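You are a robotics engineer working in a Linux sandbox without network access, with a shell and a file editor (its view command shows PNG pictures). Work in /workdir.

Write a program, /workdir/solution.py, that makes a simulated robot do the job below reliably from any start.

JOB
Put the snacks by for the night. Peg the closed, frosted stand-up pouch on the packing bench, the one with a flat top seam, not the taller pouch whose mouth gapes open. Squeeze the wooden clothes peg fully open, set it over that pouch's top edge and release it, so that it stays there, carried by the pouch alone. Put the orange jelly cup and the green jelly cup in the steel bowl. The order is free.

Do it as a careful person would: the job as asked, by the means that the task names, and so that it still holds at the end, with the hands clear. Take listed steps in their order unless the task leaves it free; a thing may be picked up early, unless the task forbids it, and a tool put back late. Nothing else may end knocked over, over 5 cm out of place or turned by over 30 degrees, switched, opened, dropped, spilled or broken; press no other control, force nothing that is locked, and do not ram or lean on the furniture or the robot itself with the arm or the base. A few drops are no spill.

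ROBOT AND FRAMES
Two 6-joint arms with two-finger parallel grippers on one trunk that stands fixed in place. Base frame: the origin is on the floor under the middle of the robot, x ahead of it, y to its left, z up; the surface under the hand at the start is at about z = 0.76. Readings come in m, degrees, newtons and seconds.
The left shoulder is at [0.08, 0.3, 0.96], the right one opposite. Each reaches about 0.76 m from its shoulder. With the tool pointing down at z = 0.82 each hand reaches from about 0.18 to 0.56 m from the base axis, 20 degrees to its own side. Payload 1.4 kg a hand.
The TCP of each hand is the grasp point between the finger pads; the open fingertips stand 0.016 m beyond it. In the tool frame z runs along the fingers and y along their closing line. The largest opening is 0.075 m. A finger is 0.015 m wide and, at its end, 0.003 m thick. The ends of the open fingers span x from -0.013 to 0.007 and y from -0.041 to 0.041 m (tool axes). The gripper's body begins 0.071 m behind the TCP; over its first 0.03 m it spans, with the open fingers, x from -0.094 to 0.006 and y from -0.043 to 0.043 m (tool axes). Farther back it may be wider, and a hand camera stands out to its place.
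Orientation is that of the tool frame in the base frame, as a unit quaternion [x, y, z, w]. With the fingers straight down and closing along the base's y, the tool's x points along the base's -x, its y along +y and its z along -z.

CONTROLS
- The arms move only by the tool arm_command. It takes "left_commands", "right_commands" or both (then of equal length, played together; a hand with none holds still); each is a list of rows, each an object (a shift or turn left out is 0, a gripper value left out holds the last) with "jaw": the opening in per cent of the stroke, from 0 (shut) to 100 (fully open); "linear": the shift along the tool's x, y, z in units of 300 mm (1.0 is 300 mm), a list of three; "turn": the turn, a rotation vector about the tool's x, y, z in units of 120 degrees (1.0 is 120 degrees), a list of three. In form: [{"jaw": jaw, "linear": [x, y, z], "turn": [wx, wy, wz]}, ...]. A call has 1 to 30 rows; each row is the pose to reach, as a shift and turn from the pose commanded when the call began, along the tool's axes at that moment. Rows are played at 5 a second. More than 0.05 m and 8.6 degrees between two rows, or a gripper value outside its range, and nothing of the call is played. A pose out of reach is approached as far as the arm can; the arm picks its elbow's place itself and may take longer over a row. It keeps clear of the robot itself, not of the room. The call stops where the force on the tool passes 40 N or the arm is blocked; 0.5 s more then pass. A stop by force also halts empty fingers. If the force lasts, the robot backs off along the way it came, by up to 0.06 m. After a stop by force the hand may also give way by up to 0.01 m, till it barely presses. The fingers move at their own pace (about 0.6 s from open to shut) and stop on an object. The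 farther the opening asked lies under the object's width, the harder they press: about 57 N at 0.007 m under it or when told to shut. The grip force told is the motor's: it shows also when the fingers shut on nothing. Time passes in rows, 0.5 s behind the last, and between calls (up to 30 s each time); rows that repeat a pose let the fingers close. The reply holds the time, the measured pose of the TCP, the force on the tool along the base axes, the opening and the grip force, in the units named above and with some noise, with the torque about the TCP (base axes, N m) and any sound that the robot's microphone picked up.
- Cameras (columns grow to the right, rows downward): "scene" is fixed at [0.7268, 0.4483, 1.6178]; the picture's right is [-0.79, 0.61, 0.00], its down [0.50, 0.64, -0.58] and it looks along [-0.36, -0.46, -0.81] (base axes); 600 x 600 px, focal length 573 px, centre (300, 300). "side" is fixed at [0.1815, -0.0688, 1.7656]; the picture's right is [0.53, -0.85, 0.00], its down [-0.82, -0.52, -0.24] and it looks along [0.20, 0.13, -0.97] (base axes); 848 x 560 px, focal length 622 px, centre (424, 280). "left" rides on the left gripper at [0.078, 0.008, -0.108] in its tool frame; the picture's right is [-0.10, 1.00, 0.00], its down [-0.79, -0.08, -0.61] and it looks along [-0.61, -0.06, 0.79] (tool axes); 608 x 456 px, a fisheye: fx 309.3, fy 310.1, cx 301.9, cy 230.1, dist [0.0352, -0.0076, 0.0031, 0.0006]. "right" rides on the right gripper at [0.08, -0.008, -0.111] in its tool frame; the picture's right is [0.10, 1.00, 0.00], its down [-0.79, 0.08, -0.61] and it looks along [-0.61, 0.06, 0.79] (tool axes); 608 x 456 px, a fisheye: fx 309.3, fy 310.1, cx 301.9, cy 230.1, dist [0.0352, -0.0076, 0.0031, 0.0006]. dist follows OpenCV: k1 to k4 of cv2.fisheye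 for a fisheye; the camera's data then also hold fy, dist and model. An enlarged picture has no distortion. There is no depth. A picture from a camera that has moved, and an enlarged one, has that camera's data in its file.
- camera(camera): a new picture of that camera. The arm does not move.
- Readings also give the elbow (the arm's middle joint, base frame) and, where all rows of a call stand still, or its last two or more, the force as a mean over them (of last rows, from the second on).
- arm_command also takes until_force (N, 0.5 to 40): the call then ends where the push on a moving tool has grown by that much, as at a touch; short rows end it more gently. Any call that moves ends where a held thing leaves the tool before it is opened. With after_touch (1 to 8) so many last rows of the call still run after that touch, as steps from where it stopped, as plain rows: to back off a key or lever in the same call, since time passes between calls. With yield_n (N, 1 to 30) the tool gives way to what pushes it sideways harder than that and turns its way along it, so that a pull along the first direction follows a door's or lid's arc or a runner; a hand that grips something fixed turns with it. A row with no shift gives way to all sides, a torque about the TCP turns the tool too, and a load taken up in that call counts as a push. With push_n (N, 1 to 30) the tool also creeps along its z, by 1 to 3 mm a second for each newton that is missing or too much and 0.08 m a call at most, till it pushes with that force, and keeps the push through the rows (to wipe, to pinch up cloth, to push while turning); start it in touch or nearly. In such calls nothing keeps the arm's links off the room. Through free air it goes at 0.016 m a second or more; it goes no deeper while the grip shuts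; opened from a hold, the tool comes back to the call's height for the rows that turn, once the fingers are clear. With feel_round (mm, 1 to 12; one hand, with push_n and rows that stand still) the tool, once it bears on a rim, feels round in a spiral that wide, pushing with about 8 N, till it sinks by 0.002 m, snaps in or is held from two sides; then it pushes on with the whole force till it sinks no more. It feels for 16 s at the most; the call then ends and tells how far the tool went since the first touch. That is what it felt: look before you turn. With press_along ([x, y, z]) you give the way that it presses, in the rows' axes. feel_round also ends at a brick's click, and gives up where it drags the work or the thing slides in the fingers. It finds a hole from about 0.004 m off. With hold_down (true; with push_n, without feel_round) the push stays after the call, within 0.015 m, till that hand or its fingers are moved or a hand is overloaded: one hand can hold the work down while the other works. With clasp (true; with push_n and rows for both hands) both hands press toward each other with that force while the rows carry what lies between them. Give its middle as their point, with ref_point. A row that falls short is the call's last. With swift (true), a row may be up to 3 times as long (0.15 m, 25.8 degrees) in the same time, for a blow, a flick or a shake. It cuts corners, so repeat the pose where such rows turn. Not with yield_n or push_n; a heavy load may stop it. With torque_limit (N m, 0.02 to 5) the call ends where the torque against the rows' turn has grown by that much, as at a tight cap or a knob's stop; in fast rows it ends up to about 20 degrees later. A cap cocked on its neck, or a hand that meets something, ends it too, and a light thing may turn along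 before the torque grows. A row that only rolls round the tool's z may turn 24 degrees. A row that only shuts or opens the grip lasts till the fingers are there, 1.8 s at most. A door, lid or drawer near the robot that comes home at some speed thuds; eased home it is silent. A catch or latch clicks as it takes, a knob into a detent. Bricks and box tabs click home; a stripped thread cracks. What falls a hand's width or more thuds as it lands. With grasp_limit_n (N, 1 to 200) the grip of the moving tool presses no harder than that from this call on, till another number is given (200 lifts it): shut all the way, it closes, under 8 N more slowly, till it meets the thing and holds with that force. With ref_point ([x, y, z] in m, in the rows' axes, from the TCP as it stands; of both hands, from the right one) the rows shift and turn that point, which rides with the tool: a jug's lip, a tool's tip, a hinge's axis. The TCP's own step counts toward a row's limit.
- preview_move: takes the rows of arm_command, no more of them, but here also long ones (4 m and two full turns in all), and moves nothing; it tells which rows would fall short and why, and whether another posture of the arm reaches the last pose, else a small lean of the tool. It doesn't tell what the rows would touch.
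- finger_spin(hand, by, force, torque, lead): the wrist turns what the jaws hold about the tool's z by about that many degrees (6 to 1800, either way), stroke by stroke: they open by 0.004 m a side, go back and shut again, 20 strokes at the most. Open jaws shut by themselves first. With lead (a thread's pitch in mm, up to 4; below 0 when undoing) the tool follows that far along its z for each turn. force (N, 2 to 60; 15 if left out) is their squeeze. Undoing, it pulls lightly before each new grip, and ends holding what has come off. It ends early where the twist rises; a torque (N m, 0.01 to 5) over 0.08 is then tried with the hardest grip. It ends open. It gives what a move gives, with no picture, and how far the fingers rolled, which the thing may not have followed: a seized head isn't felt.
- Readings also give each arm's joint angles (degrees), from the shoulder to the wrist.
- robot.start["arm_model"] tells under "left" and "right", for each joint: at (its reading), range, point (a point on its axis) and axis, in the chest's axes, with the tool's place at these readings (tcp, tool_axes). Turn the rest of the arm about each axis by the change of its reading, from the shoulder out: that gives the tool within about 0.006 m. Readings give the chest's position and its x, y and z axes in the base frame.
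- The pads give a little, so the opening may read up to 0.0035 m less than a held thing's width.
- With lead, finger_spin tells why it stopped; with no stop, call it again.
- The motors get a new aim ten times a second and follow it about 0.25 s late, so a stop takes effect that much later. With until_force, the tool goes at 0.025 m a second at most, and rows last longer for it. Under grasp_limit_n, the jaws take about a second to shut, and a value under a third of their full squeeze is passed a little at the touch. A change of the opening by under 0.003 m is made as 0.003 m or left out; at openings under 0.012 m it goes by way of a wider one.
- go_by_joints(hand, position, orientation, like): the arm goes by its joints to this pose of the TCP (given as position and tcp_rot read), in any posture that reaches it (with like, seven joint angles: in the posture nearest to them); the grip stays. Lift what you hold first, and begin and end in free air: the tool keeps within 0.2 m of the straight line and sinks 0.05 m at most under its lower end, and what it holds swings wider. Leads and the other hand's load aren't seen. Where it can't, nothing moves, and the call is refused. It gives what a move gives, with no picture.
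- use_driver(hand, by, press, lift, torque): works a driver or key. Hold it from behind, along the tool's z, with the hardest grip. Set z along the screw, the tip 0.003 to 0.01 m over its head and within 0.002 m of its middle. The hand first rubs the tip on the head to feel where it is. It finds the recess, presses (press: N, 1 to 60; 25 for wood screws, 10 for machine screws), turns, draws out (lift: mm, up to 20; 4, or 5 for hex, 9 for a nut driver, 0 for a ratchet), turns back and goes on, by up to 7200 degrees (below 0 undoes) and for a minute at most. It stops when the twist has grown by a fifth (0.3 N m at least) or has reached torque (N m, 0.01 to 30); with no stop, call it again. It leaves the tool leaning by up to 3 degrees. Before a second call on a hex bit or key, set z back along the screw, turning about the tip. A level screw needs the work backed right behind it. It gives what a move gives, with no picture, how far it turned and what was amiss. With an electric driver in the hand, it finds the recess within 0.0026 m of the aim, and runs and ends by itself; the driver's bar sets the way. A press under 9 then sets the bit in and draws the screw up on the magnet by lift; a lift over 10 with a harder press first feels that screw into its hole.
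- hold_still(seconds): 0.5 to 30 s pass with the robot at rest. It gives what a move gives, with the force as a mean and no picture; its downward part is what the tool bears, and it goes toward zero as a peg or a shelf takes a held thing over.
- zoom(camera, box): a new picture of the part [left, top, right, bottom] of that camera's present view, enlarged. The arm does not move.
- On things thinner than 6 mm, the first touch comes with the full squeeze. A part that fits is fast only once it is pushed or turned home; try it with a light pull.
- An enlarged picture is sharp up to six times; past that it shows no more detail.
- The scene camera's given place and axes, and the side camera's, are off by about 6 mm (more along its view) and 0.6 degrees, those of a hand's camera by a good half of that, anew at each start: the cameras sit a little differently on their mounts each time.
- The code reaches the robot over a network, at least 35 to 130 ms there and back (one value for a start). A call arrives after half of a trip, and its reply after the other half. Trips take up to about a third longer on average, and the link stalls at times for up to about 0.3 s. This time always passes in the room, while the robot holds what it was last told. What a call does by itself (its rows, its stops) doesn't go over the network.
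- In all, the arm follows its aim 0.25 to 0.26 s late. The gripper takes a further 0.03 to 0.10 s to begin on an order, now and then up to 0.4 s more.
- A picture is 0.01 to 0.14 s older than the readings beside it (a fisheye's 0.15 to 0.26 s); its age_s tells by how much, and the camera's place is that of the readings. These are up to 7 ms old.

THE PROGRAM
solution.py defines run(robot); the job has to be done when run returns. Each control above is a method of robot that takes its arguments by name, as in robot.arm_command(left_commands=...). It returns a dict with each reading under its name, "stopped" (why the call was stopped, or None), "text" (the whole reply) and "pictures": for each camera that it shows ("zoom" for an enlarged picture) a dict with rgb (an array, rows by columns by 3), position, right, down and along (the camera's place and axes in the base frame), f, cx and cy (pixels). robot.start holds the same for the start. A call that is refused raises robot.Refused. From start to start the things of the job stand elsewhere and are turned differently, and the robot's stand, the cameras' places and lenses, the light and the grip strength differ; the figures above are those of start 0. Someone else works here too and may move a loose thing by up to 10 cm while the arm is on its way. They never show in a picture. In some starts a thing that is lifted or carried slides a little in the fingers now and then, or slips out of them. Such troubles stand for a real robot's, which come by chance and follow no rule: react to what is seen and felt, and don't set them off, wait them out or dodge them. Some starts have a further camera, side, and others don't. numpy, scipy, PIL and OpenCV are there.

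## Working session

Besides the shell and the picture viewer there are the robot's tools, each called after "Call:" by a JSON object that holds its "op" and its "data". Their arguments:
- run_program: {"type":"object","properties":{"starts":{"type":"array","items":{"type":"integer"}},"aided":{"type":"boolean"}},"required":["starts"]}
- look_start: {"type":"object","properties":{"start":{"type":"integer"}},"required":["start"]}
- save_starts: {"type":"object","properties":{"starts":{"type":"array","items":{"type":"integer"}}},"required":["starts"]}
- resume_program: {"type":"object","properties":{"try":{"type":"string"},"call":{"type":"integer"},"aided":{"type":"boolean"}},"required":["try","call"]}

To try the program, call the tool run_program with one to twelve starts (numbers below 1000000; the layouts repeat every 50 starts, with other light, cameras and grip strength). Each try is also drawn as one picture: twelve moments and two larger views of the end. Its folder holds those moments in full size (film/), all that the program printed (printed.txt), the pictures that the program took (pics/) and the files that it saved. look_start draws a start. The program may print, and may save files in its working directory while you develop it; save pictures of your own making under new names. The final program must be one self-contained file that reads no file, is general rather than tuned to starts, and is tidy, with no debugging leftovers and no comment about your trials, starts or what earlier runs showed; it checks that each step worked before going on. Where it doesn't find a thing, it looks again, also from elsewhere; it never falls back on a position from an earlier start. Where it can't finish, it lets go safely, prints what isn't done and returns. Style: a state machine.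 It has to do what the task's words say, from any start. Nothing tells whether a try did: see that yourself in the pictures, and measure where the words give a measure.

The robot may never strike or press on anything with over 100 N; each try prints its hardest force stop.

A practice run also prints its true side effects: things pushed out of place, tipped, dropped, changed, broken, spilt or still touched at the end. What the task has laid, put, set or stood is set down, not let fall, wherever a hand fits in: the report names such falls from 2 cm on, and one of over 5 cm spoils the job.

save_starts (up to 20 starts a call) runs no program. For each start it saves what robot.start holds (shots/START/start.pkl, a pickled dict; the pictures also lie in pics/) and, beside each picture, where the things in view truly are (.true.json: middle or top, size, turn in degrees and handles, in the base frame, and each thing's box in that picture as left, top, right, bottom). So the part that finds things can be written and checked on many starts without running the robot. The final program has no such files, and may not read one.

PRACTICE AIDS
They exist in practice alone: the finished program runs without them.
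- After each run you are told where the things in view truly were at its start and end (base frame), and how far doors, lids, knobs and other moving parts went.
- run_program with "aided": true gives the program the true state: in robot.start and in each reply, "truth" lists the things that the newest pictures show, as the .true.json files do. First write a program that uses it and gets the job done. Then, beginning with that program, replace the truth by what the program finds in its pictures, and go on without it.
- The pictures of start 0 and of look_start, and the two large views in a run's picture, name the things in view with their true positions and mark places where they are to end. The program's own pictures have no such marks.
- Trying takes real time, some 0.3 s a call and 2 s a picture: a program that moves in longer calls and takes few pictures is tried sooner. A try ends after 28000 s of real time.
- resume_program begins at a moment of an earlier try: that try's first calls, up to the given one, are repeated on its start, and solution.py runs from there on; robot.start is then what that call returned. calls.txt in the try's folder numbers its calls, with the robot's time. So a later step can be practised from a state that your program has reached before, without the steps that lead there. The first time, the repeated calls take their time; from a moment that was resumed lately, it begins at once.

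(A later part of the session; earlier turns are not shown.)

```bash
cd /workdir && sed -n 300,352p src/e_job.py && cat src/d_plan.py
```

```text
                self.depth = self.overrun = depth
                return self.ease
        raise BadGrip('the peg does not go over the seam')

    def ease(self):
        """Lets off the squeeze until the peg's spring bears on the seam; if the arm sags meanwhile, sets it anew."""
        arm = self.arm
        empty, mouth = (2 * TAILS_SHUT + arm.width) / 3, arm.held.grip @ MOUTH
        edge = at(arm.tool @ mouth)[Z] + self.depth
        for force in EASING:
            arm.grip(0, force)
            if not BITES[0] < edge - at(arm.tool @ mouth)[Z] < BITES[1]:
                self.bite = (self.bite + BITES[0] + 0.0006) / 2
                self.squeeze_open(arm)
                self.see_load(arm)
                return self.straddle
            if arm.width > empty:
                self.squeeze_open(arm)
                raise BadGrip("the seam is not between the peg's jaws")
            if arm.squeeze > force + 10:
                raise BadGrip('the grip does not ease')
        return self.let_go

    def let_go(self):
        """Opens the fingers and draws them back from the peg."""
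        arm = self.arm
        self.places['perch'] = arm.tool @ arm.held.grip
        self.release(arm)
        arm.grip(0.045)
        self.back_off(arm, (0.03, 0), (0.02, 0.03))
        return self.check_peg

    def check_peg(self):
        """Waits a little and looks whether the pouch carries the peg."""
        arm, peg = self.arm, self.places['perch']
        self.robot.hold_still(seconds=4)
        cover = peg_cover(self.link.look(arm.name, at(peg), 0.07), peg, self.wood)
        self.back_off(arm, (0.02, 0.04), (0, 0.04), (0.03, 0))
        self.go_home(arm)
        if cover < 0.85:
            raise Setback('the peg has not stayed on the pouch')
        return self.next_task()

    def recover(self):
        """Frees the arms after a setback; mostly keeps a well held thing for another go."""
        self.setbacks += 1
        self.free_arms(keep=self.setbacks % 4 and not isinstance(self.trouble, BadGrip))
        return self.choose

    def give_up(self):
        """Sets down what is held and leaves the task undone."""
        self.free_arms(keep=False)
        self.given_up.append(self.task)
# ------------------------------------------------------------------ planning

BOXES = {  # boxes that cover each thing: frame and half size
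    'peg': [(shift(), PEG_HALF)],
    'perch': [(shift(), PEG_HALF + 0.005)],  # where the peg may still sit on the pouch
    'pouch': [(SEAM @ shift(z=-0.08), (0.076, 0.013, 0.08)), (SEAM @ shift(z=-0.098), (0.074, 0.034, 0.062))],
    'sealer': [(shift(), SEALER_HALF + 0.015), (SEALER_LEVER, (0.18, 0.04, 0.035))],
    **dict.fromkeys(CUPS, [(shift(z=0.011), (0.018, 0.018, 0.012))]),
}
SHELF = shift(0.02, 0, 0.8), (0.11, 0.4, 0.16)  # carries the arms
OPENING = {'peg': 0.028, **dict.fromkeys(CUPS, 0.052)}
RELEASE = {'peg': 0.021, **dict.fromkeys(CUPS, 0.044)}
SLANT = 60  # between the fingers and the peg that they have pinched on the bench
TIPPED = 56  # the peg, rolled that far onto an edge, falls on its side
TAIL_GRIP = shift(0.0155, 0, 0.025) @ turn(Y, SLANT - 90) @ turn(X, -90)  # its pose in that hand
BITE = 0.0028  # how far the peg's mouth goes over the seam, whose very edge is its stiffest part
BITES = (0.0015, 0.0042)  # the least and the most


def between_pads(grip):
    """The nearest pose in the tool frame in which two of the peg's faces lie flat on the pads."""
    across = abs(grip[Y, :3]).argmax()
    grip = grip @ turn(X, 180 * (grip[Y, across] < 0))
    turned = Rotation.from_rotvec(np.cross(grip[:3, across], [0, 1, 0])).as_matrix()
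    return pose(at(grip) * [1, 0, 1], turned @ grip[:3, :3])


def on_its_side(peg):
    """Whether the peg lies so that a hand can pinch its tails from above."""
    return abs(peg[Z, Y]) > 0.7


def lookout(seat):
    """The same pose of the peg's mouth near the seam's end, from where the hand's camera sees all of the rolls."""
    along = at(seat)[..., X]
    return shift(np.copysign(0.045, along) - along) @ seat


def box_distance(frame, half, points):
    beyond = abs(carry(inverse(frame), points)) - half
    return norm(np.maximum(beyond, 0), axis=-1) + np.minimum(beyond.max(-1), 0)


def ball_distance(points, middles, radii):
    squares = (points ** 2).sum(-1)[..., None] - 2 * points @ middles.T + (middles ** 2).sum(-1)
    return (np.sqrt(np.maximum(squares, 0)) - radii).min(-1)


def distance_to(name, frame, points):
    """The distance from points to a thing that has a given pose."""
    if name != 'bowl':
        return np.min([box_distance(frame @ part, half, points) for part, half in BOXES[name]], 0)
    local = points - at(frame)
    out, up = norm(local[..., :2], axis=-1), local[..., Z]
    wall = abs(np.minimum(BOWL_SPHERE - np.hypot(out, up + 0.003), up + BOWL_DEPTH))
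    return np.minimum(np.hypot(out - 0.097, up) - 0.003, np.where(up < 0, wall, 1))


class Held:
    """A thing in a hand, with its pose in the tool frame."""

    def __init__(self, name, grip):
        self.name, self.grip = name, grip
        self.by_tails = name == 'peg' and abs(grip[Y, Z]) > 0.7 and at(inverse(grip) @ PADS)[X] < -0.008
        if name == 'peg':
            middles, radius = grid(np.linspace(-0.03, 0.03, 5), [0], [0]).T, 0.006
        else:
            middles, radius = np.r_[circle(0.015, 0.003, 8), [[0, 0, 0.017]]], 0.005
        self.balls = np.c_[carry(grip, middles), np.full(len(middles), radius)]


class Planner:
    """Knows where the things stand, and picks poses and routes that keep clear of them.

    A merit is zero at best, and -inf where nothing is fit.
    """

    def __init__(self, arms):
        self.arms = arms
        self.places = {}
        self.random = np.random.default_rng(0)
        self.map_frame, self.bare = shift(0.5, 0, BENCH), np.zeros((201, 201), np.uint8)

    def other(self, arm):
        return next(other for other in self.arms.values() if other is not arm)

    def map_bench(self, view):
        self.bare |= view.flatten(view.colour('bench'), self.map_frame, 0.5, 0.005) > 0.5

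    def bare_around(self, points):
        """How far the bench is bare around points on it."""
        reach = cv2.distanceTransform(cv2.morphologyEx(self.bare, cv2.MORPH_CLOSE, disc(3)), cv2.DIST_L2, 5)
        cells = (points - at(self.map_frame))[..., 1::-1] / 0.005 + 100
        return 0.005 * map_coordinates(reach, np.moveaxis(cells, -1, 0), order=1)

    def on_sealer(self, view, place):
        """Whether what a camera shows at a place is in fact a part of the sealer."""
        sight = np.linspace(at(place), at(view.frame), 100)
        return 'sealer' in self.places and box_distance(self.places['sealer'], SEALER_HALF, sight).min() < 0

    def in_bowl(self, name):
        known = name in CUPS and name in self.places and 'bowl' in self.places
        return known and apart(self.places[name], self.places['bowl']) < 0.066

    def room(self, points, skip=()):
        """The distance from points to the nearest thing."""
        gaps = [distance_to(name, frame, points) for name, frame in self.places.items() if name not in skip]
        return np.min([np.ones(points.shape[:-1]), *gaps], 0)

    def gaps(self, arm, joints, width, skip=()):
        """The gap from each of the arm's balls to anything.

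        Skipping the bench spares only fingers and load; skipping the other arm counts on its going home.
        """
        middles, radii = arm.balls(joints, width, None if 'load' in skip else arm.held)
        gaps = np.minimum(self.room(middles, skip),
                          middles[..., Z] - BENCH + 0.025 * ('bench' in skip) * (radii < 0.018))
        gaps[..., :-9] = np.minimum(gaps[..., :-9], box_distance(*SHELF, middles[..., :-9, :]))
        other = self.other(arm)
        others = other.balls(HOME if 'arm' in skip else other.joints, other.width, other.held)
        return np.minimum(gaps, ball_distance(middles, *others) - 0.015) - radii

    def clearance(self, *conditions):
        return self.gaps(*conditions).min(-1)

    def rate(self, arm, ways, width, skip=(), need=0.006, want=0.03):
        """The merits of ways (candidate, step, pose), by the arm's slack and clearance."""
        joints, slack = arm.solve(ways)
        gaps = self.gaps(arm, joints, width, skip).min(1, initial=1)
        slack, gap, limbs = slack.min(1), gaps.min(1, initial=1), gaps[:, -9:].min(1, initial=1)
        merit = 400 * np.minimum(gap, 0) + sum(weight * np.minimum(share - 1, 0) for weight, share
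                                               in ((2, gap / want), (3, limbs / 0.04), (1.5, slack / 18)))
        return np.where((gap > need) & (slack > 3), merit, -np.inf)

    def best(self, arm, ways, cost, options, *conditions):
        """The best merit among ways that have a cost, and the option that belongs to it."""
        fit = np.flatnonzero(arm.solve(ways)[1].min(1, initial=99) > 3)
        fit, found = fit[np.argsort(cost[fit])], (-np.inf, None)
        for some in np.array_split(fit, len(fit) // 100 + 1):
            if not len(some) or -cost[some[0]] < found[0]:
                break
            merit = self.rate(arm, ways[some], *conditions) - cost[some]
            if merit.max() > found[0]:
                found = merit.max(), options[some[merit.argmax()]]
        return found

    def route(self, arm, goal):
        """The shortest of a few chains of joint positions to the goal that soon gains a good clearance."""
        start = arm.joints
        ends = np.array([start, goal])[:, None]
        end_gaps, end_balls = self.gaps(arm, ends, arm.width), arm.balls(ends, arm.width, arm.held)[0]
        lifts = np.array([(0, -a, -b, 0, 0, 0) for a, b in ((0, 0), (8, 0), (8, 8), (20, 0), (15, 15), (32, 10))])
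        chains = [[start, start + a, *middle, goal + b, goal] for middle in ([], [HOME]) for a in lifts for b in lifts]
        chains.sort(key=lambda chain: norm(np.diff(chain, axis=0) * [1, 1, 1, 0.5, 0.5, 0.3], axis=1).sum())
        swerves = self.random.uniform(-1, 1, (200, 2, 6)) * [15, 12, 12, 20, 15, 15] + [0, -12, -5, 0, 0, 0]
        detours = [[start, start + a, *middle, goal + b, goal] for a, b in swerves for middle in ([], [HOME])]
        most, best = -np.inf, None
        for chain in chains + detours:
            path = through(chain, 15)
            gaps = self.gaps(arm, path, arm.width)
            gone = norm(arm.balls(path, arm.width, arm.held)[0] - end_balls, axis=-1)
            spare = (gaps - np.minimum((end_gaps + 0.25 * gone).min(0), 0.04)).min() + 0.004
            clear = (gaps > np.minimum(end_gaps.min(0) - 0.004, 0.012)).all()
            if clear and spare > most and arm.solve(arm.frames(path)[-1])[1].min() > 0:
                most, best = spare, chain[1:]
            if most > 0 or best is not None and chain is chains[-1]:
                break
        if best is None:
            raise Setback(f'no clear way for the {arm.name} arm')
        return best

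    def vantage(self, arm, point, cost, distances=(0.26, 0.32), skip=()):
        """A pose well clear of everything from which the hand's camera sees a point."""
        yaw, tilt, roll, aim, away = grid(range(-135, 136, 15), range(0, 61, 10), range(-90, 91, 30),
                                          (8, 20), distances)
        sights = pose(point) @ turn(Z, yaw) @ FINGERS_DOWN @ turn(Y, -tilt) @ turn(Z, roll)
        tools = sights @ shift(z=-away) @ turn(Y, aim) @ pose(-CAMERA)
        rays = carry(sights, grid([0], [0], -np.linspace(0.02, 0.25, 12)).T)
        blocked = np.interp(self.room(rays, skip).min(1), (0.005, 0.02, 0.03), (9, 3, 0))
        cost = cost(-sights[:, :3, Z]) + blocked + norm(arm.solve(tools)[0] - arm.joints, axis=1) / 200
        return self.best(arm, tools[:, None], cost, tools, arm.width, (), 0.035, 0.07)

    def grasp(self, arm, name, place, by_tails=False, facing=0):
        """The tool's pose on a cup, on the upper half of the peg or, if that lies on its side, on its tails."""
        foot, rest = footprint(name, place)
        if by_tails:
            yaw, tilt, roll = grid([180], (SLANT - 90, SLANT - 85), (-7, 0, 7))
            foot, height, cost = foot @ PINCH, 0.003, (tilt + 90 - SLANT) / 3 + abs(roll) / 5
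        elif name == 'peg':
            yaw, tilt, roll = grid([facing], range(-10, 31, 5), (-14, -7, 0, 7, 14))
            cost = (tilt / 15 - 0.6) ** 2 + abs(roll) / 10
            foot, height = (foot @ shift(0.02), 0.0025) if on_its_side(place) else (foot @ shift(0.008), 0.007)
        else:
            lying = abs(rest[Z, Z]) < 0.9
            yaw, tilt, roll = grid(range(0, 360, 180 if lying else 10), range(-20, 41, 10), [0])
            cost, height = abs(tilt - 20) / 60, 0.005
        axes = turn(Z, yaw) @ FINGERS_DOWN @ turn(X, roll) @ turn(Y, -tilt)
        corners = [(x, y, z) for x, z in ((0.006, 0), (-0.005, 0), (-0.024, -0.02)) for y in (-0.008, 0.008)]
        tips = shift(z=height - carry(axes, corners)[..., Z].min(1)) @ axes @ shift(z=-0.016)
        pads = at(tips @ PADS) * [1, 1, 0]
        tools = foot @ pose(-pads) @ tips
        ways = tools[:, None] @ shift(z=-np.array([0, 0.025, 0.05]))
        stretch = max(apart(foot, arm.frames(HOME)[0]) - 0.47, 0)
        cost = cost + abs(arm.solve(tools)[0][:, 5]) / 300 + stretch / 0.07
        return self.best(arm, ways, cost, tools, OPENING[name], (name, 'bench', 'arm', 'load'), -0.008)

    def into_bowl(self, arm, grip):
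        """The tool's pose for letting go of a cup low inside the bowl, and the way out from there.

        Searches with the hand above the rim and, for a far bowl, with the hand slanting in under it.
        """
        skip, founds = ('bench', 'load', 'arm', *CUPS), []
        for middle, half in np.array([[(-0.02, 0, 0, 38, 0, 0), (0.025, 0.04, 25, 27, 60, 1)],
                                      [(0.015, 0, 0, 58, 0, 0), (0.015, 0.04, 8, 7, 45, 0.7)]]):
            found = -np.inf, None
            for spread, count in ((1, 6000), (0.3, 3000), (0.3, 3000), (0.1, 1500)):
                draws = middle + spread * half * self.random.uniform(-1, 1, (count, 6))
                ways, cost = self.bowl_ways(arm, grip, *draws.T)
                merit, k = self.best(arm, ways, cost, range(count), RELEASE[arm.held.name], skip, -0.02, 0.015)
                if merit > found[0]:
                    found, middle = (merit, ways[k]), draws[k]
            founds.append(found)
        return max(founds, key=first)

    def bowl_ways(self, arm, grip, out, aside, yaw, tilt, roll, spare):
        """Ways out of the bowl for a cup held just above its wall, and their costs."""
        bowl = self.places['bowl']
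        outward = at(bowl) - at(arm.frames(HOME)[0])
        facing = pose(at(bowl)) @ turn(Z, np.degrees(np.arctan2(outward[Y], outward[X])))
        cups = turn(Z, yaw) @ FINGERS_DOWN @ turn(Y, -tilt) @ turn(Z, roll) @ grip
        cups = shift(out, aside) @ pose(-carry(cups, [(0, 0, 0.008)])[:, 0]) @ cups
        points = carry(cups, np.concatenate([piece[::3] for piece in CUP]))
        wall = -0.003 - np.sqrt(np.maximum(BOWL_SPHERE ** 2 - (points[..., :2] ** 2).sum(-1), 0))
        fall = 0.07 * spare ** 4
        height = (np.maximum(wall, -BOWL_DEPTH) - points[..., Z]).max(1) + 0.005 + fall
        cups = facing @ shift(z=height) @ cups
        ups, backs = np.array([(0, 0.02, 0.05, 0.09), (0, 0, 0.01, 0.025)])
        ways = shift(z=ups) @ (cups @ inverse(grip))[:, None] @ shift(z=-backs)
        others = [self.places[name] for name in CUPS if self.in_bowl(name)]
        if others:
            crowding = np.maximum(0.046 - apart(cups, others[0]), 0) / 0.007
        else:
            crowding = np.maximum(0.5 - abs(aside) / 0.04, 0)
        fingers = carry(ways[:, 0], finger_balls(RELEASE[arm.held.name])[:, :3]) - at(bowl)
        astride = ((fingers[..., Z] < 0) & (norm(fingers, axis=-1) > BOWL_SPHERE)).any(1)
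        cost = (height + BOWL_DEPTH) / 0.012 + fall / 0.04 + (1 - cups[:, Z, Z]) + crowding
        return ways, cost + 100 * (astride | (np.hypot(out, aside) > 0.06))

    def onto_bench(self, arm, name, grip, usefulness):
        """The tool's pose for setting a thing on bare bench, where it is of the most use.

        A peg that is held by its sides is set on an edge, so that it tips over.
        """
        x, y, yaw, tilt = self.random.uniform((0.28, -0.3, -180, -25), (0.52, 0.3, 180, 40), (30000, 4)).T
        if name == 'peg' and abs(grip[Y, Y]) > 0.7:
            loads = turn(Z, yaw) @ turn(X, np.sign(tilt) * TIPPED) @ turn(X, 180 * (grip[Z, Z] > 0))
        else:
            loads = turn(Z, yaw) @ FINGERS_DOWN @ turn(Y, -tilt) @ pose(-at(grip)) @ grip
        shape = np.concatenate(peg_slats() if name == 'peg' else [piece[::3] for piece in CUP])
        height = -carry(loads, shape)[..., Z].min(1)
        loads = shift(x, y, BENCH + height) @ loads
        free = np.minimum(self.bare_around(at(loads)), self.room(at(loads), (name,)) - 0.01)
        cost = np.hypot(x - 0.38, y) / 0.3 + height / 0.004 - np.minimum(free, 0.08) / 0.03
        some = np.flatnonzero(free > 0.04)
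        some = some[arm.solve(loads[some] @ inverse(grip))[1] > 3]
        some = some[np.argsort(cost[some])[:1500]]
        ways = shift(z=np.array([0, 0.05])) @ (loads[some] @ inverse(grip))[:, None]
        merit = self.rate(arm, ways, RELEASE[name], (name, 'bench', 'arm'), 0.002) - cost[some]
        rated = [(merit[k] + max(usefulness(loads[some[k]]), -20), ways[k, 0]) for k in np.argsort(-merit)[:600:6]]
        return max(rated, key=first, default=(-np.inf, None))

    def onto_pouch(self, arm, grip):
        """The pose of the peg's mouth in the seam's frame: as near the middle as leaves enough rolls in view."""
        flip, along, skew, tip, lean = grid((0, 180), np.linspace(0.015, 0.045, 5), (-3, 0, 3),
                                            range(-12, 13, 3), range(-8, 9, 4))
        seats = turn(Z, flip) @ shift(-along) @ turn(Z, 90 + skew) @ turn(Y, 90 + tip) @ turn(Z, lean)
        tools, afar = self.places['pouch'] @ SEAM @ np.array([seats, lookout(seats)]) @ inverse(grip @ MOUTH)
        ways = np.stack([shift(z=-BITE) @ tools, shift(z=0.02) @ tools, shift(z=0.01) @ afar @ shift(z=-0.05)], 1)
        ends = carry(inverse(shift(z=0.005) @ tools) @ self.places['pouch'], ROLL_ENDS) - CAMERA
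        unseen = np.mean(ends[..., X] > 0.05 * ends[..., Z], -1)
        cost = (along / 0.025 + 8 * np.maximum(unseen - 0.35, 0) + abs(lean) / 6
                + abs(skew) / 4 + abs(tip) / 10 + (tip / 10) ** 2)
        return self.best(arm, ways, cost, seats, 0.045, ('peg', 'arm', 'load'), 0.002, 0.02)
```

```bash
cd /workdir && cat src/c_arm.py && cat src/a_geometry.py
```

```text
# ------------------------------------------------------------------ the arms

class Setback(Exception):
    """A step did not work; the job goes on from a safe state."""


class BadGrip(Setback):
    """What the hand holds has to be set down and taken anew."""


class Askew(Exception):
    """The open peg has slid or swung between the fingers, or the pouch has turned: they have to be lined up anew."""


UPPER_ARM, FOREARM, WRIST, CRANK, HAND = 0.264, (0.245, 0.06), 0.074, 0.044, 0.1663
LIMITS = np.array([[-148, 173], [-88, 118], [2, 175], [-88, 88], [2, 178], [-118, 118]])
PLAY = np.array([0.17, 0.52, 0.24, 0.24, 0.2, 0.3])  # how far each joint stops short of its aim
HOME = np.array([-5.0, 3, 82, 78, 90, 0])
STROKE = 0.075
CAMERA = np.array([0.08, 0, -0.11])
PADS = shift(-0.001, 0, 0.011)  # where the fingers bear on a small thing
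FINGERS_DOWN = turn(Y, 180)

# Balls that cover the hand: x, y, z in the tool frame and radius. A finger's y counts from its pad.
FINGER_BALLS = 0.001 * np.array([
    (4, 2, 14, 2), (-4, 2, 14, 2), (3, 3, 4, 3.5), (-13, 3, 4, 3.5), (2, 5, -8, 5), (-23, 5, -8, 5),
    (-1, 8, -25, 8), (-22, 8, -25, 9), (-45, 8, -28, 8), (-5, 12, -45, 12), (-33, 12, -45, 13),
    (-60, 10, -42, 11), (-85, 10, -48, 10)])
BODY_BALLS = 0.001 * np.array(
    [(x, y, -84, 21) for x in (-78, -44, -10) for y in (-25, 0, 25)]
    + [(-44, 0, z, 38) for z in (-110, -150, -190, -230)]
    + [(-85, 0, -100, 25), (25, 0, -126, 16), (55, 0, -122, 16), (87, 0, -119, 28)])


def finger_balls(width):
    finger = FINGER_BALLS + [0, width / 2, 0, 0]
    return np.r_[finger, finger * [1, -1, 1, 1]]


class Arm:
    """Kinematics, body model and motion of one arm."""

    def __init__(self, link, name):
        self.link, self.name, self.side = link, name, 1 if name == 'left' else -1
        self.command, self.lead = self.tool, np.zeros(6)  # lead: how far the aim is into each joint's play
        self.held = None

    @property
    def tool(self):
        readings = self.link.readings
        rotation = Rotation.from_quat(readings[f'{self.name}_tcp_rot']).as_matrix()
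        return pose(readings[f'{self.name}_position'], rotation)

    @property
    def joints(self):
        return self.solve(self.tool)[0]

    @property
    def width(self):
        return self.link.readings[f'{self.name}_width']

    @property
    def squeeze(self):
        return self.link.readings[f'{self.name}_grasp_force']

    def frames(self, joints):
        """The frames of shoulder, elbow, wrist, knuckle and tool."""
        q, side = np.moveaxis(joints, -1, 0), self.side
        shoulder = shift(0.06, 0.3 * side, 0.96) @ turn(Z, -side * q[0]) @ shift(0.02)
        elbow = shoulder @ turn(Y, q[1]) @ shift(z=UPPER_ARM)
        wrist = elbow @ turn(Y, q[2] - 90) @ shift(FOREARM[0], 0, FOREARM[1])
        knuckle = wrist @ turn(Y, q[3]) @ shift(WRIST)
        tool = knuckle @ turn(Z, side * (q[4] - 90)) @ turn(X, -side * q[5]) @ turn(Y, 90) @ shift(CRANK, 0, HAND)
        return shoulder, elbow, wrist, knuckle, tool

    def solve(self, tool):
        """Joint angles for tool poses, and the slack left: degrees to a limit or millimetres of reach."""
        knuckle = at(tool @ shift(-CRANK, 0, -HAND)) - [0.06, 0.3 * self.side, 0.96]
        yaw = np.degrees(np.arctan2(knuckle[..., Y], knuckle[..., X]))
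        local = turn(Z, -yaw) @ tool
        pitch = np.arctan2(-local[..., Z, Z], local[..., X, Z])
        out = norm(knuckle[..., :2], axis=-1) - 0.02 - WRIST * np.cos(pitch)
        up = knuckle[..., Z] + WRIST * np.sin(pitch)
        span, fore = np.hypot(out, up), np.hypot(*FOREARM)
        bend = np.arccos(np.clip((span ** 2 - UPPER_ARM ** 2 - fore ** 2) / (2 * UPPER_ARM * fore), -1, 1))
        lift = np.degrees(np.arctan2(out, up) - np.arctan2(fore * np.sin(bend), UPPER_ARM + fore * np.cos(bend)))
        elbow = np.degrees(bend + np.arctan2(FOREARM[1], FOREARM[0]))
        swing = np.degrees(np.arcsin(np.clip(local[..., Y, Z], -1, 1)))
        rest = turn(Z, -swing) @ turn(Y, -np.degrees(pitch)) @ local @ turn(Y, -90)
        roll = np.degrees(np.arctan2(rest[..., Z, Y], rest[..., Y, Y]))
        joints = np.stack([-self.side * yaw, lift, elbow, np.degrees(pitch) + 90 - lift - elbow,
                           90 + self.side * swing, -self.side * roll], -1)
        room = np.minimum(joints - LIMITS[:, 0], LIMITS[:, 1] - joints).min(-1)
        return joints, np.minimum(room, 1000 * (UPPER_ARM + fore - span))

    def balls(self, joints, width, load=None):
        """Middles and radii of balls that cover the hand and its load, then nine for the limbs."""
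        shoulder, elbow, wrist, knuckle, tool = self.frames(joints)
        hand = np.r_[finger_balls(width), BODY_BALLS]
        if load is not None:
            hand = np.r_[hand, load.balls]
        limbs = [at(a) + (at(b) - at(a)) * share for a, b in ((shoulder, elbow), (elbow, wrist))
                 for share in (0.25, 0.5, 0.75, 1)] + [at(knuckle @ shift(z=0.065))]
        radii = np.r_[hand[:, 3] + 0.04 * norm(hand[:, :3], axis=1), np.full(len(limbs), 0.055)]
        return np.concatenate([carry(tool, hand[:, :3]), np.stack(limbs, -2)], -2), radii

    def play(self, poses, jaw=None, **options):
        """Sends the poses as rows. Returns why the robot stopped, or None."""
        for begin in range(0, len(poses), 30):
            steps = [untwist(inverse(self.command) @ target) for target in poses[begin:begin + 30]]
            rows = [{'linear': list(step[:3] / 0.3), 'turn': list(step[3:] / 120)} for step in steps]
            if jaw is not None:
                rows[0]['jaw'] = jaw
            stopped = self.link.move(**{f'{self.name}_commands': rows}, **options)
            if stopped:
                self.command, self.lead = self.tool, np.zeros(6)
                return stopped
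            aims = np.array([self.command, *poses[begin:begin + 30]])
            for change in np.diff(self.solve(aims)[0], axis=0):
                self.lead = np.clip(self.lead + change, -PLAY, PLAY)
            self.command = aims[-1]
        return None

    def follow(self, stations, pace=1.0, **options):
        """Goes through the joint positions, easing in and out. Returns why it stopped, or None."""
        path = through([self.solve(self.command)[0], *stations], 40)
        tools = self.frames(path)[-1]
        steps = np.array([untwist(step) for step in inverse(tools[:-1]) @ tools[1:]])
        rows = np.maximum(norm(steps[:, :3], axis=1) / 0.03, norm(steps[:, 3:], axis=1) / 5.2) / pace
        clock = np.r_[0, np.cumsum(rows + 1e-9)]
        count = int(clock[-1]) + 1
        times = clock[-1] * (1 - np.cos(np.pi * np.r_[1:count + 1, count] / count)) / 2
        joints = np.stack([np.interp(times, clock, angle) for angle in path.T], -1)
        return self.play(self.frames(joints)[-1], **options)

    def advance(self, changes, pace=0.5, **options):
        """Turns the joints by a series of changes, aiming farther by the play of those that reverse."""
        aims, lead = [self.solve(self.command)[0]], self.lead
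        for change in changes:
            slack = np.where(abs(change) > 0.005, np.sign(change) * PLAY - lead, 0)
            aims += [aims[-1] + slack, aims[-1] + slack + change]
            lead = lead + slack
        return self.follow(aims[1:], pace, **options)

    def line(self, goal, pace=0.5, **options):
        """Goes straight to a pose."""
        start = self.tool
        step = untwist(inverse(start) @ goal)
        count = int(norm(step[:3]) / 0.015) + 1
        path, slack = self.solve(np.array([start @ twist(step * k / count) for k in range(count + 1)]))
        if slack[-1] < 0:
            raise Setback(f'the {self.name} arm cannot reach')
        return self.advance(np.diff(path, axis=0) * (np.ptp(path, axis=0) > 0.07), pace, **options)

    def stroke(self, point, direction, distance, drop):
        """Lifts a point of the tool and brings it down again, a distance aside and a drop lower.

        The shoulder alone does the lifting, so that a blocked stroke pushes only downward.
        All joints arrive from the same side each time, so that friction spoils the stroke least.
        """
        aim, movers = self.solve(self.command)[0], np.eye(6)[[0, 1, 3]]
        spots = at(self.frames(np.r_[[aim], aim + 0.1 * movers])[-1] @ point)
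        level = direction @ inverse(spots[1:] - spots[0]) @ movers * 0.1 * (abs(distance) > 0.0004)
        rise = 0.1 * movers[1] / (spots[2] - spots[0])[Z]
        goal, up = aim + distance * level - drop * rise + (PLAY - self.lead) * movers[1], 0.025 * rise
        stations = [aim, aim + up, goal + up + 0.006 * level, goal + up, goal + up / 2, goal]
        return self.play(self.frames(through(stations, 5)[1:])[-1])

    def place(self, goal, within=0.0025, pace=0.5):
        """Goes straight to a pose and corrects until the readings agree, or something bears the tool."""
        above = np.inf
        for _ in range(5):
            error = untwist(inverse(self.tool) @ goal)
            above, before = (at(self.tool) - at(goal))[Z], above
            if norm(error[:3]) < within and norm(error[3:]) < 1.5 or 0.004 < 0.85 * before < above:
                return
            stopped = self.line(goal, pace)
            if stopped:
                raise Setback(f'the {self.name} arm stopped: {stopped}')

    def grip(self, width, force=200):
        self.play([self.command] * 3, 100 * width / STROKE, grasp_limit_n=force)
        return self.width


def through(stations, count):
    """Evenly spaced joint positions along a chain of stations."""
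    legs = [np.linspace(a, b, count, endpoint=False) for a, b in zip(stations, stations[1:])]
    return np.concatenate([*legs, stations[-1:]])


class Link:
    """The robot's latest readings, and its cameras with their corrections."""

    def __init__(self, robot):
        self.robot, self.readings = robot, robot.start
        self.arms = {name: Arm(self, name) for name in ('left', 'right')}
        pictures = robot.start['pictures']
        self.fixed = [name for name in ('side', 'scene') if name in pictures]
        self.gains = {name: white_balance(picture) for name, picture in pictures.items()}
        self.lenses = {name: Lens(picture) for name, picture in pictures.items()}
        self.mounts = {name: inverse(arm.tool) @ self.lenses[name].frame for name, arm in self.arms.items()}
        self.offsets = {name: np.zeros(3) for name in pictures}  # of a hand's camera: in the tool frame

    def move(self, **arguments):
        self.readings = self.robot.arm_command(**arguments)
        return self.readings['stopped']

    def correct(self, camera, frame):
        axes = self.arms[camera].tool[:3, :3] if camera in self.arms else np.eye(3)
        return pose(axes @ self.offsets[camera]) @ frame

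    def lens(self, camera):
        """The camera as it stands now."""
        lens = Lens(self.lenses[camera].data)
        if camera in self.arms:
            lens.frame = self.arms[camera].tool @ self.mounts[camera]
        lens.frame = self.correct(camera, lens.frame)
        return lens

    def look(self, camera, point=None, radius=None):
        """A new picture: the whole view, or enlarged around a point."""
        if point is None:
            picture = self.robot.camera(camera=camera)['pictures'][camera]
        else:
            lens = self.lens(camera)
            half = np.clip(radius * lens.scale(point), 20, lens.size.min() / 2)
            middle = np.clip(lens.project(point), half, lens.size - half)
            box = [int(edge) for edge in (*(middle - half), *(middle + half))]
            picture = self.robot.zoom(camera=camera, box=box)['pictures']['zoom']
        view = View(picture, self.gains[camera])
        view.frame = self.correct(camera, view.frame)
        return view


"""Puts both jelly cups in the steel bowl and pegs the closed wafer-roll pouch.

Poses are 4 x 4 matrices in the base frame. Lengths are in metres, angles in degrees.
"""
import itertools
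import operator

import cv2
import numpy as np
from scipy.ndimage import binary_fill_holes, map_coordinates
from scipy.optimize import least_squares
from scipy.spatial.transform import Rotation

# ------------------------------------------------------------------ geometry

X, Y, Z = 0, 1, 2
UP = np.array([0.0, 0.0, 1.0])
norm, inverse = np.linalg.norm, np.linalg.inv
first, second = operator.itemgetter(0), operator.itemgetter(1)


def pose(position, rotation=np.eye(3)):
    position = np.asarray(position, float)
    result = np.zeros(np.broadcast_shapes(position.shape[:-1], rotation.shape[:-2]) + (4, 4))
    result[..., :3, :3], result[..., :3, 3], result[..., 3, 3] = rotation, position, 1
    return result


def shift(x=0.0, y=0.0, z=0.0):
    return pose(np.stack(np.broadcast_arrays(x, y, z), -1))


def turn(axis, degrees):
    angle = np.radians(degrees)
    result = pose(np.zeros(np.shape(angle) + (3,)))
    i, j = (axis + 1) % 3, (axis + 2) % 3
    result[..., i, i] = result[..., j, j] = np.cos(angle)
    result[..., j, i], result[..., i, j] = np.sin(angle), -np.sin(angle)
    return result


def twist(step):
    """The pose for a shift (first three numbers) and a rotation vector (last three)."""
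    return pose(step[:3], Rotation.from_rotvec(step[3:], degrees=True).as_matrix())


def untwist(frame):
    return np.r_[frame[:3, 3], Rotation.from_matrix(frame[:3, :3]).as_rotvec(degrees=True)]


def at(frame):
    return frame[..., :3, 3]


def carry(frame, points):
    """Points given in a frame, expressed in that frame's parent."""
    return np.asarray(points) @ np.swapaxes(frame[..., :3, :3], -1, -2) + at(frame)[..., None, :]


def heading(frame):
    return np.degrees(np.arctan2(frame[1, X], frame[0, X]))


def apart(a, b):
    """The level distance between two poses."""
    return norm(at(a)[..., :2] - at(b)[..., :2], axis=-1)


def grid(*values):
    """All combinations of the values, one array for each argument."""
    return np.array(list(itertools.product(*values)), float).T


def circle(radius, height=0.0, count=36):
    return carry(turn(Z, np.arange(count) * 360 / count), [[radius, 0, height]])[:, 0]


# ------------------------------------------------------------------ the things of the job

BENCH = 0.76

# Jelly cup: stands on its flange. Origin in the middle of the flange.
CUPS = ('green cup', 'orange cup')
CUP = [circle(0.0195, 0.0005),
       np.r_[circle(0.0145, 0.001), circle(0.012, 0.016), circle(0.007, 0.0225)]]

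# Bowl: part of a sphere with a flat bottom. Origin in the middle of the rim.
BOWL_RIM, BOWL_SPHERE, BOWL_HEIGHT, BOWL_DEPTH = 0.1, 0.094, 0.09, 0.087

# Peg: origin at the hinge, x toward the mouth, y along the hinge.
PEG_HALF = np.array([0.036, 0.005, 0.006])
PEG_OPEN, PEG_ON_SEAM = 12.0, 4.5  # the angle between its slats
MOUTH, PINCH = shift(PEG_HALF[X]), shift(-0.0205)  # its tip, and where the fingers squeeze its tails

# Closed pouch: origin amid the upper ends of its wafer rolls, x along the seam.
ROLLS_HEIGHT, POUCH_HEIGHT = 0.1045, 0.159
SEAM = shift(0, 0.0011, POUCH_HEIGHT - ROLLS_HEIGHT) @ turn(Z, 2.8)  # the middle of its top edge
ROLL_ENDS = 0.001 * np.array([
    [-29.7, -12.5, -1.3], [-14.0, -11.7, -0.8], [0.3, -11.7, 0.0], [13.5, -10.7, -1.3],
    [32.0, -11.0, 1.3], [-38.0, 0.7, 0.1], [-21.2, -0.3, -0.3], [-8.6, 1.3, 0.7],
    [7.2, 0.4, 1.0], [23.2, -0.8, -1.3], [36.8, -1.2, -0.2], [-31.1, 11.5, -0.8],
    [-14.5, 11.3, 1.1], [0.1, 11.8, 0.2], [14.5, 10.5, 0.8], [29.4, 12.3, 0.7]])

# Heat sealer, only an obstacle: half size of its base, and its raised lever seen from there.
SEALER_HALF = np.array([0.16, 0.04, 0.04])
SEALER_LEVER = shift(-0.017, 0, 0.102) @ turn(Y, 20)

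# The ways in which each thing can rest, seen from a level frame on the bench under it.
RESTS = {
    'peg': [shift(z=PEG_HALF[Y if roll % 180 else Z]) @ turn(X, roll) for roll in range(0, 360, 90)],
    'bowl': [shift(z=BOWL_HEIGHT)],
    'pouch': [shift(z=ROLLS_HEIGHT)],
    **dict.fromkeys(CUPS, [shift(), shift(z=0.0177) @ turn(Y, 115), shift(z=0.0225) @ turn(Y, 180)]),
}


def footprint(name, place):
    """The level frame on the bench under a thing, and the way it rests there."""
    rest = max(RESTS[name], key=lambda rest: rest[Z, :3] @ place[Z, :3])
    return shift(*at(place)[:2], BENCH) @ turn(Z, heading(place @ inverse(rest))), rest


def settle(name, place):
    """The nearest pose in which a thing rests on the bench."""
    foot, rest = footprint(name, place)
    return foot @ rest


def peg_slats(opening=0.0):
    """The peg's two slats as convex pieces."""
    profile = [(0.036, 0), (0.036, 0.006), (-0.036, 0.006), (-0.036, 0.004), (0, 0)]
    slat = np.array([(x, y, z) for x, z in profile for y in (-0.005, 0.005)])
    slat = carry(turn(Y, -opening / 2), slat)
    return [slat, slat * [1, 1, -1]]
```

```bash
cd /workdir && cat src/z_debug.py && cat t72.py t74.py st.sh lg.sh
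```

```text
# ---- development hooks
import os, functools, pickle, time as _time, traceback
np.set_printoptions(precision=1, suppress=True, linewidth=200)
_S = dict(n=0, truth=None, link=None, pic=0)
def _true(name):
    key = dict(green='jelly cup', orange='jelly cup', peg='clothes peg', pouch='green wafer roll pouch', bowl='steel mixing bowl')[name.split()[0]]
    return [t for t in (_S['truth'] or []) if t['name'] == key]
class _Spy:
    def __init__(s, r): s.r = r; s.start = r.start; s.Refused = r.Refused
    def __getattr__(s, k):
        f = getattr(s.r, k)
        def g(**kw):
            o = f(**kw); _S['n'] += 1
            if 'truth' in o and o.get('pictures'): _S['truth'] = o['truth']
            if o.get('pictures'): _S['cam'] = kw['camera']
            if o.get('stopped'): print('   STOP', o['stopped'])
            if 'sound' in o.get('text', '') or 'heard' in o.get('text', ''): print('   SOUND', [l for l in o['text'].split('\n') if 'sound' in l or 'heard' in l])
            return o
        return g
def _wrap_fit(fname, pieces, name):
    f = globals()[fname]
    def g(view, *a, **k):
        place, q = f(view, *a, **k)
        nm = a[0].split()[0] if name is None else name
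        cam = _S.get('cam'); txt = ''
        T = _true(nm)
        if T and 'yaw' in T[0]:
            t = min(T, key=lambda t: norm(np.array(t['centre']) - at(place)))
            dz = dict(green=0.011, orange=0.011, peg=-0.003, pouch=-0.0245, bowl=-0.045)[nm]
            txt = f" err {(at(place) + [0, 0, dz] - t['centre']) * 1000} yaw {(heading(place) - t['yaw'] + 180) % 360 - 180:.1f} ttilt {t['tilt']}"
        if cam in ('left', 'right'):
            txt += f" intool {at(inverse(_S['link'].arms[cam].tool) @ place) * 1000} up {place[2, :3] * 57.3}"
        _S['pic'] += 1
        print(f"  [{_S['n']}] #{_S['pic']} {cam} {nm} q={q:.2f} at {at(place) * 1000}{txt}")
        if cam not in ('left', 'right') and q > 0.8 or 'see_mouth' in [x.name for x in traceback.extract_stack()] and nm == 'peg': return place, q
        im = np.ascontiguousarray((view.rgb[..., ::-1] * 255).astype(np.uint8))
        P = pieces(a, k)
        pts = carry(place, outline(view, P, place, 0.0015 if nm != 'bowl' else 0.008) if P else np.r_[ROLL_ENDS, grid(np.linspace(-.065, .065, 40), [0], [0.0545]).T])
        for u in view.project(pts).clip(-5000, 5000): cv2.circle(im, np.int32(np.round(u * 8)), 10, (0, 0, 255), -1, cv2.LINE_AA, 3)
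        cv2.imwrite(f"fit{_S['pic']:03d}_{cam}_{nm}_{q:.2f}.jpg", im)
        if cam in ('left', 'right') or q < 0.6:
            pickle.dump(dict(f=fname, data=view.data, frame=view.frame, gain=_S['link'].gains[cam], a=a, k=k, out=(place, q), truth=T, tool=_S['link'].arms[cam].tool if cam in ('left', 'right') else None), open(f"fit{_S['pic']:03d}.pkl", 'wb'))
        return place, q
    globals()[fname] = g
_wrap_fit('fit_cup', lambda a, k: CUP, None)
_wrap_fit('fit_open_peg', lambda a, k: peg_slats(PEG_OPEN), 'peg')
_wrap_fit('fit_lying_peg', lambda a, k: peg_slats(), 'peg')
_wrap_fit('fit_bowl', lambda a, k: [circle(BOWL_RIM, count=72)], 'bowl')
_wrap_fit('fit_pouch', lambda a, k: None, 'pouch')
def _wrap(cls, name, after=None):
    f = getattr(cls, name)
    @functools.wraps(f)
    def g(s, *a, **k):
        if after is None: print(f"[{_S['n']}] t={s.link.readings['time']} {name.upper()} {s.todo} {s.arm and s.arm.name}")
        o = f(s, *a, **k)
        if after: print(f"  [{_S['n']}] {name}", after(s, a, o))
        return o
    setattr(cls, name, g)
for _n in ('prepare', 'choose', 'inspect', 'take', 'close_in', 'lift', 'approach', 'relay', 'put_in_bowl', 'hand_over', 'squeeze', 'hover', 'feel_edge', 'straddle', 'ease', 'let_go', 'check_peg', 'recover', 'give_up', 'search'):
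    if hasattr(Job, _n): _wrap(Job, _n)
_wrap(Arm, 'grip', lambda s, a, o: f"{s.name} {a} -> {o} F={s.link.readings[s.name + '_grasp_force']}" + (f' z={at(s.tool @ s.held.grip @ MOUTH)[Z] * 1000:.1f}' if s.held else ''))
_wrap(Arm, 'line', lambda s, a, o: f"{s.name} left {untwist(inverse(s.tool) @ a[0]) * [1000, 1000, 1000, 1, 1, 1]} F={s.link.readings[s.name + '_contact_force']} w={s.width}")
_wrap(Job, 'calibrate', lambda s, a, o: s.link.offsets[a[0].name] * 1000)
_wrap(Job, 'dab', lambda s, a, o: f'{np.array(a) * 1000} -> {np.array(o) * 1000} edge {(s.edge or 0) * 1000:.1f}')
_wrap(Job, 'choose_taker', lambda s, a, o: f'{s.taker.name}')
for _n in ('into_bowl', 'onto_bench', 'vantage'): _wrap(Planner, _n, lambda s, a, o: f'{a[0].name} {o[0]:.2f}')
def _mouth(s, a, o):
    txt = f"{at(o) * 1000} tip {o[Y, X] * 57.3:.1f} lean {o[X, X] * 57.3:.1f} skew {o[Y, Y] * 57.3:.1f} w={a[0].width}"
    j, p = [t for t in _S['truth'] or [] if t['name'] == 'clothes peg jaw'], _true('pouch')
    if j and p and 'yaw' in p[0]:
        F = shift(*p[0]['centre']) @ turn(Z, p[0]['yaw'])
        if F[:3, X] @ s.pouch[:3, X] < 0: F = F @ turn(Z, 180)
        tv = carry(inverse(F @ shift(z=0.0255) @ SEAM), [j[0]['pivot']])[0] - [0, 0, 0.036]
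        ev = at(o @ inverse(MOUTH)) - [0, 0, 0.036]
        txt += f" | pivot est {ev * 1000} true {tv * 1000} jaw {j[0]['now']} ptilt {p[0]['tilt']}"
    elif p: txt += ' SOFT' * ('yaw' not in p[0])
    return txt
_wrap(Job, 'see_mouth', _mouth)
_pc = peg_cover
def peg_cover(v, g, r):
    o = _pc(v, g, r); print('  truth', [(t.get('pivot'), t.get('now'), t.get('tilt'), t['centre']) for t in _S['truth'] or [] if 'peg' in t['name'] or 'green w' in t['name']]); print(f'  cover {o:.2f}'); cv2.imwrite(f"cover{_S['n']}.jpg", (v.rgb[..., ::-1] * 255).astype(np.uint8))
    pickle.dump(dict(data=v.data, frame=v.frame, gain=_S['link'].gains[_S['cam']], a=(g, r)), open(f"cover{_S['n']}.pkl", 'wb')); return o
_wrap(Job, 'trim_cameras', lambda s, a, o: f'{s.link.offsets[s.link.fixed[0]] * 1000}')
if os.path.exists('/workdir/near.txt'):
    _bw = Planner.bowl_ways
    def _near(s, arm, grip, out, *a):
        w, c = _bw(s, arm, grip, out, *a); return w, c + 100 * (out > -0.028)
    Planner.bowl_ways = _near
_ib = Planner.into_bowl
def _into(s, arm, grip):
    o = _ib(s, arm, grip)
    if o[1] is not None: _S['way'] = o[1][0]
    return o
Planner.into_bowl = _into
def _report(s, arm, tag):
    if arm.held is not None and arm.held.name in CUPS and 'put_in_bowl' in [x.name for x in traceback.extract_stack()] and os.path.exists('/workdir/todo.txt'):
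        b = at(s.places['bowl']); v = s.link.look('scene', b, 0.2)
        cv2.imwrite(f"way{_S['n']:03d}.jpg", (v.rgb[..., ::-1] * 255).astype(np.uint8))
        mid = lambda tool: (carry(tool @ arm.held.grip, [(0, 0, 0.011)])[0] - b) * 1000
        txt = f"  RELEASE {tag} {_S['n']} plan {mid(_S['way'])} read {mid(arm.tool)}"
        T, B = _true('green'), _true('bowl')
        if B:
            if B[0]['tilt'] == 0: _S['b0'] = np.array(B[0]['centre'])
            txt += f" bowltilt {B[0]['tilt']} moved {(B[0]['centre'] - _S.get('b0', 0)) * 1000}"
        if T and B:
            t = min(T, key=lambda t: norm(np.array(t['centre']) - at(arm.tool)))
            c = (np.array(t['centre']) - _S.get('b0', 0) - [0, 0, 0.045]) * 1000
            txt += f" true {c} wallgap {94 - norm(c + [0, 0, 3]):.1f} cuptilt {t['tilt']}"
        print(txt)
_rel, _fl = Job.release, Job.feel_load
def _release(s, arm): _report(s, arm, 'end'); _rel(s, arm)
def _feel(s, arm): _fl(s, arm); _report(s, arm, 'way')
Job.release, Job.feel_load = _release, _feel
_fe = fork_evidence
def fork_evidence(v, p):
    o = _fe(v, p); print(f'  fork {o:.3f}'); return o
def run(robot):
    import io, contextlib
    with open('log.txt', 'w', buffering=1) as log, contextlib.redirect_stdout(log):
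        spy = _Spy(robot)
        if os.path.exists('/workdir/noside.txt') and 'side' in spy.start['pictures'] and (int(spy.start['left_position'][0] * 1e4 + .5) % 2 or 'all' in open('/workdir/noside.txt').read()):
            spy.start = dict(spy.start, pictures={k: v for k, v in spy.start['pictures'].items() if k != 'side'}); print('no side')
        job = Job(spy); _S['link'] = job.link
        if os.environ.get('X') or os.path.exists('/workdir/todo.txt'): job.todo = open('/workdir/todo.txt').read().strip().split(','); globals()['MOST_STEPS'] = 70
        try: job.run()
        except Exception: traceback.print_exc(file=log)
    L = open('log.txt').read().split('\n')
    print('\n'.join(l[:150] for l in L if l and not l.startswith(('[', '  [', '  fork', '  cover', '  RELEASE', '  truth', '   SOUND')))[-500:])
import os
from lab import *
class R: 
    def __init__(s,st): s.start=st
link=Link(R(start(0)))
for a in link.arms.values():
    T=a.frames(HOME)[-1];link.readings[a.name+'_position']=list(at(T));link.readings[a.name+'_tcp_rot']=list(Rotation.from_matrix(T[:3,:3]).as_quat())
arm=link.arms['right']
def grip_for(tilt):
    axes=FINGERS_DOWN@turn(Y,-tilt)
    corners=[(x,y,z) for x,z in ((0.006,0),(-0.005,0),(-0.024,-0.02)) for y in (-0.008,0.008)]
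    tips=shift(z=0.005-carry(axes,corners)[...,Z].min())@axes@shift(z=-0.016)
    return inverse(pose(-at(tips@PADS)*[1,1,0])@tips)
def trial(bowl,tilt,seed,other=None,sealer=None):
    P=Planner(link.arms);P.random=np.random.default_rng(seed)
    P.places['bowl']=shift(*bowl,0.85)
    if sealer is not None: P.places['sealer']=shift(*sealer,0.8)
    if other is not None: P.places['green cup']=shift(*other,0.76)
    g=grip_for(tilt);arm.held=Held('orange cup',g)
    m,w=P.into_bowl(arm,g)
    cup=w[0]@g;c=carry(cup,[(0,0,0.011)])[0]
    j,s=arm.solve(w);gap=P.gaps(arm,j,0.044,('bench','load','arm',*CUPS))
    return f'{m:6.2f} z {c[2]*1000:.0f} off {(c[:2]-bowl)*1000} cuptilt {np.degrees(np.arccos(cup[2,2])):.0f} tooltilt {np.degrees(np.arccos(-w[0][2,2])):.0f} slack {s.min():.0f} gap {gap.min()*1000:.1f} ball {gap.min(0).argmin()} j {j[0]}'
if __name__=='__main__':
  for bowl,other in (((0.725,-0.091),None),((0.725,-0.091),(0.701,-0.108)),((0.761,-0.149),None),((0.761,-0.149),(0.739,-0.168)),((0.752,-0.238),(0.727,-0.251))):
    print(bowl,other)
    for tilt in (0,20,40):
        for seed in range(2): print(' ',tilt,trial(np.array(bowl),tilt,seed,other))
from t72 import *
for d in (0.5,0.6,0.66,0.70,0.717,0.73,0.745,0.76):
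    bowl=np.array([0.06,-0.3])+d*np.array([np.cos(.21),np.sin(.21)])
    for tilt,seed in ((20,0),(20,1),(40,2)): print(d,tilt,trial(bowl,tilt,seed))
#!/bin/sh
# st.sh run: states, troubles and grips in one line each
grep -E "^\[|^[a-z]|STOP|grip .*\(0," runs/$1/log.txt | grep -vE "CHOOSE|PREPARE|CLOSE_IN|LIFT|RECOVER|\(0, (3|28|14)\)|\(0,\)" | sed -E "s/ t=[0-9.]+//; s/\['.*'\]//; s/; the commanded.*//; s/ +/ /g; s/ F=.*//" | tr '\n' '|' | fold -w 4000; echo
#!/bin/sh
# lg.sh run from to [pattern to drop]
awk -v a=$2 -v b=$3 '{ if (match($0,/\[[0-9]+\]/)) n=substr($0,RSTART+1,RLENGTH-2)+0; if (n>=a && n<=b) print }' runs/$1/log.txt | grep -vE " side | scene |${4:-ZZZ}" | sed -E 's/ +/ /g; s/ttilt/tt/; s/ptilt/pt/' | cut -c1-${5:-170}
```

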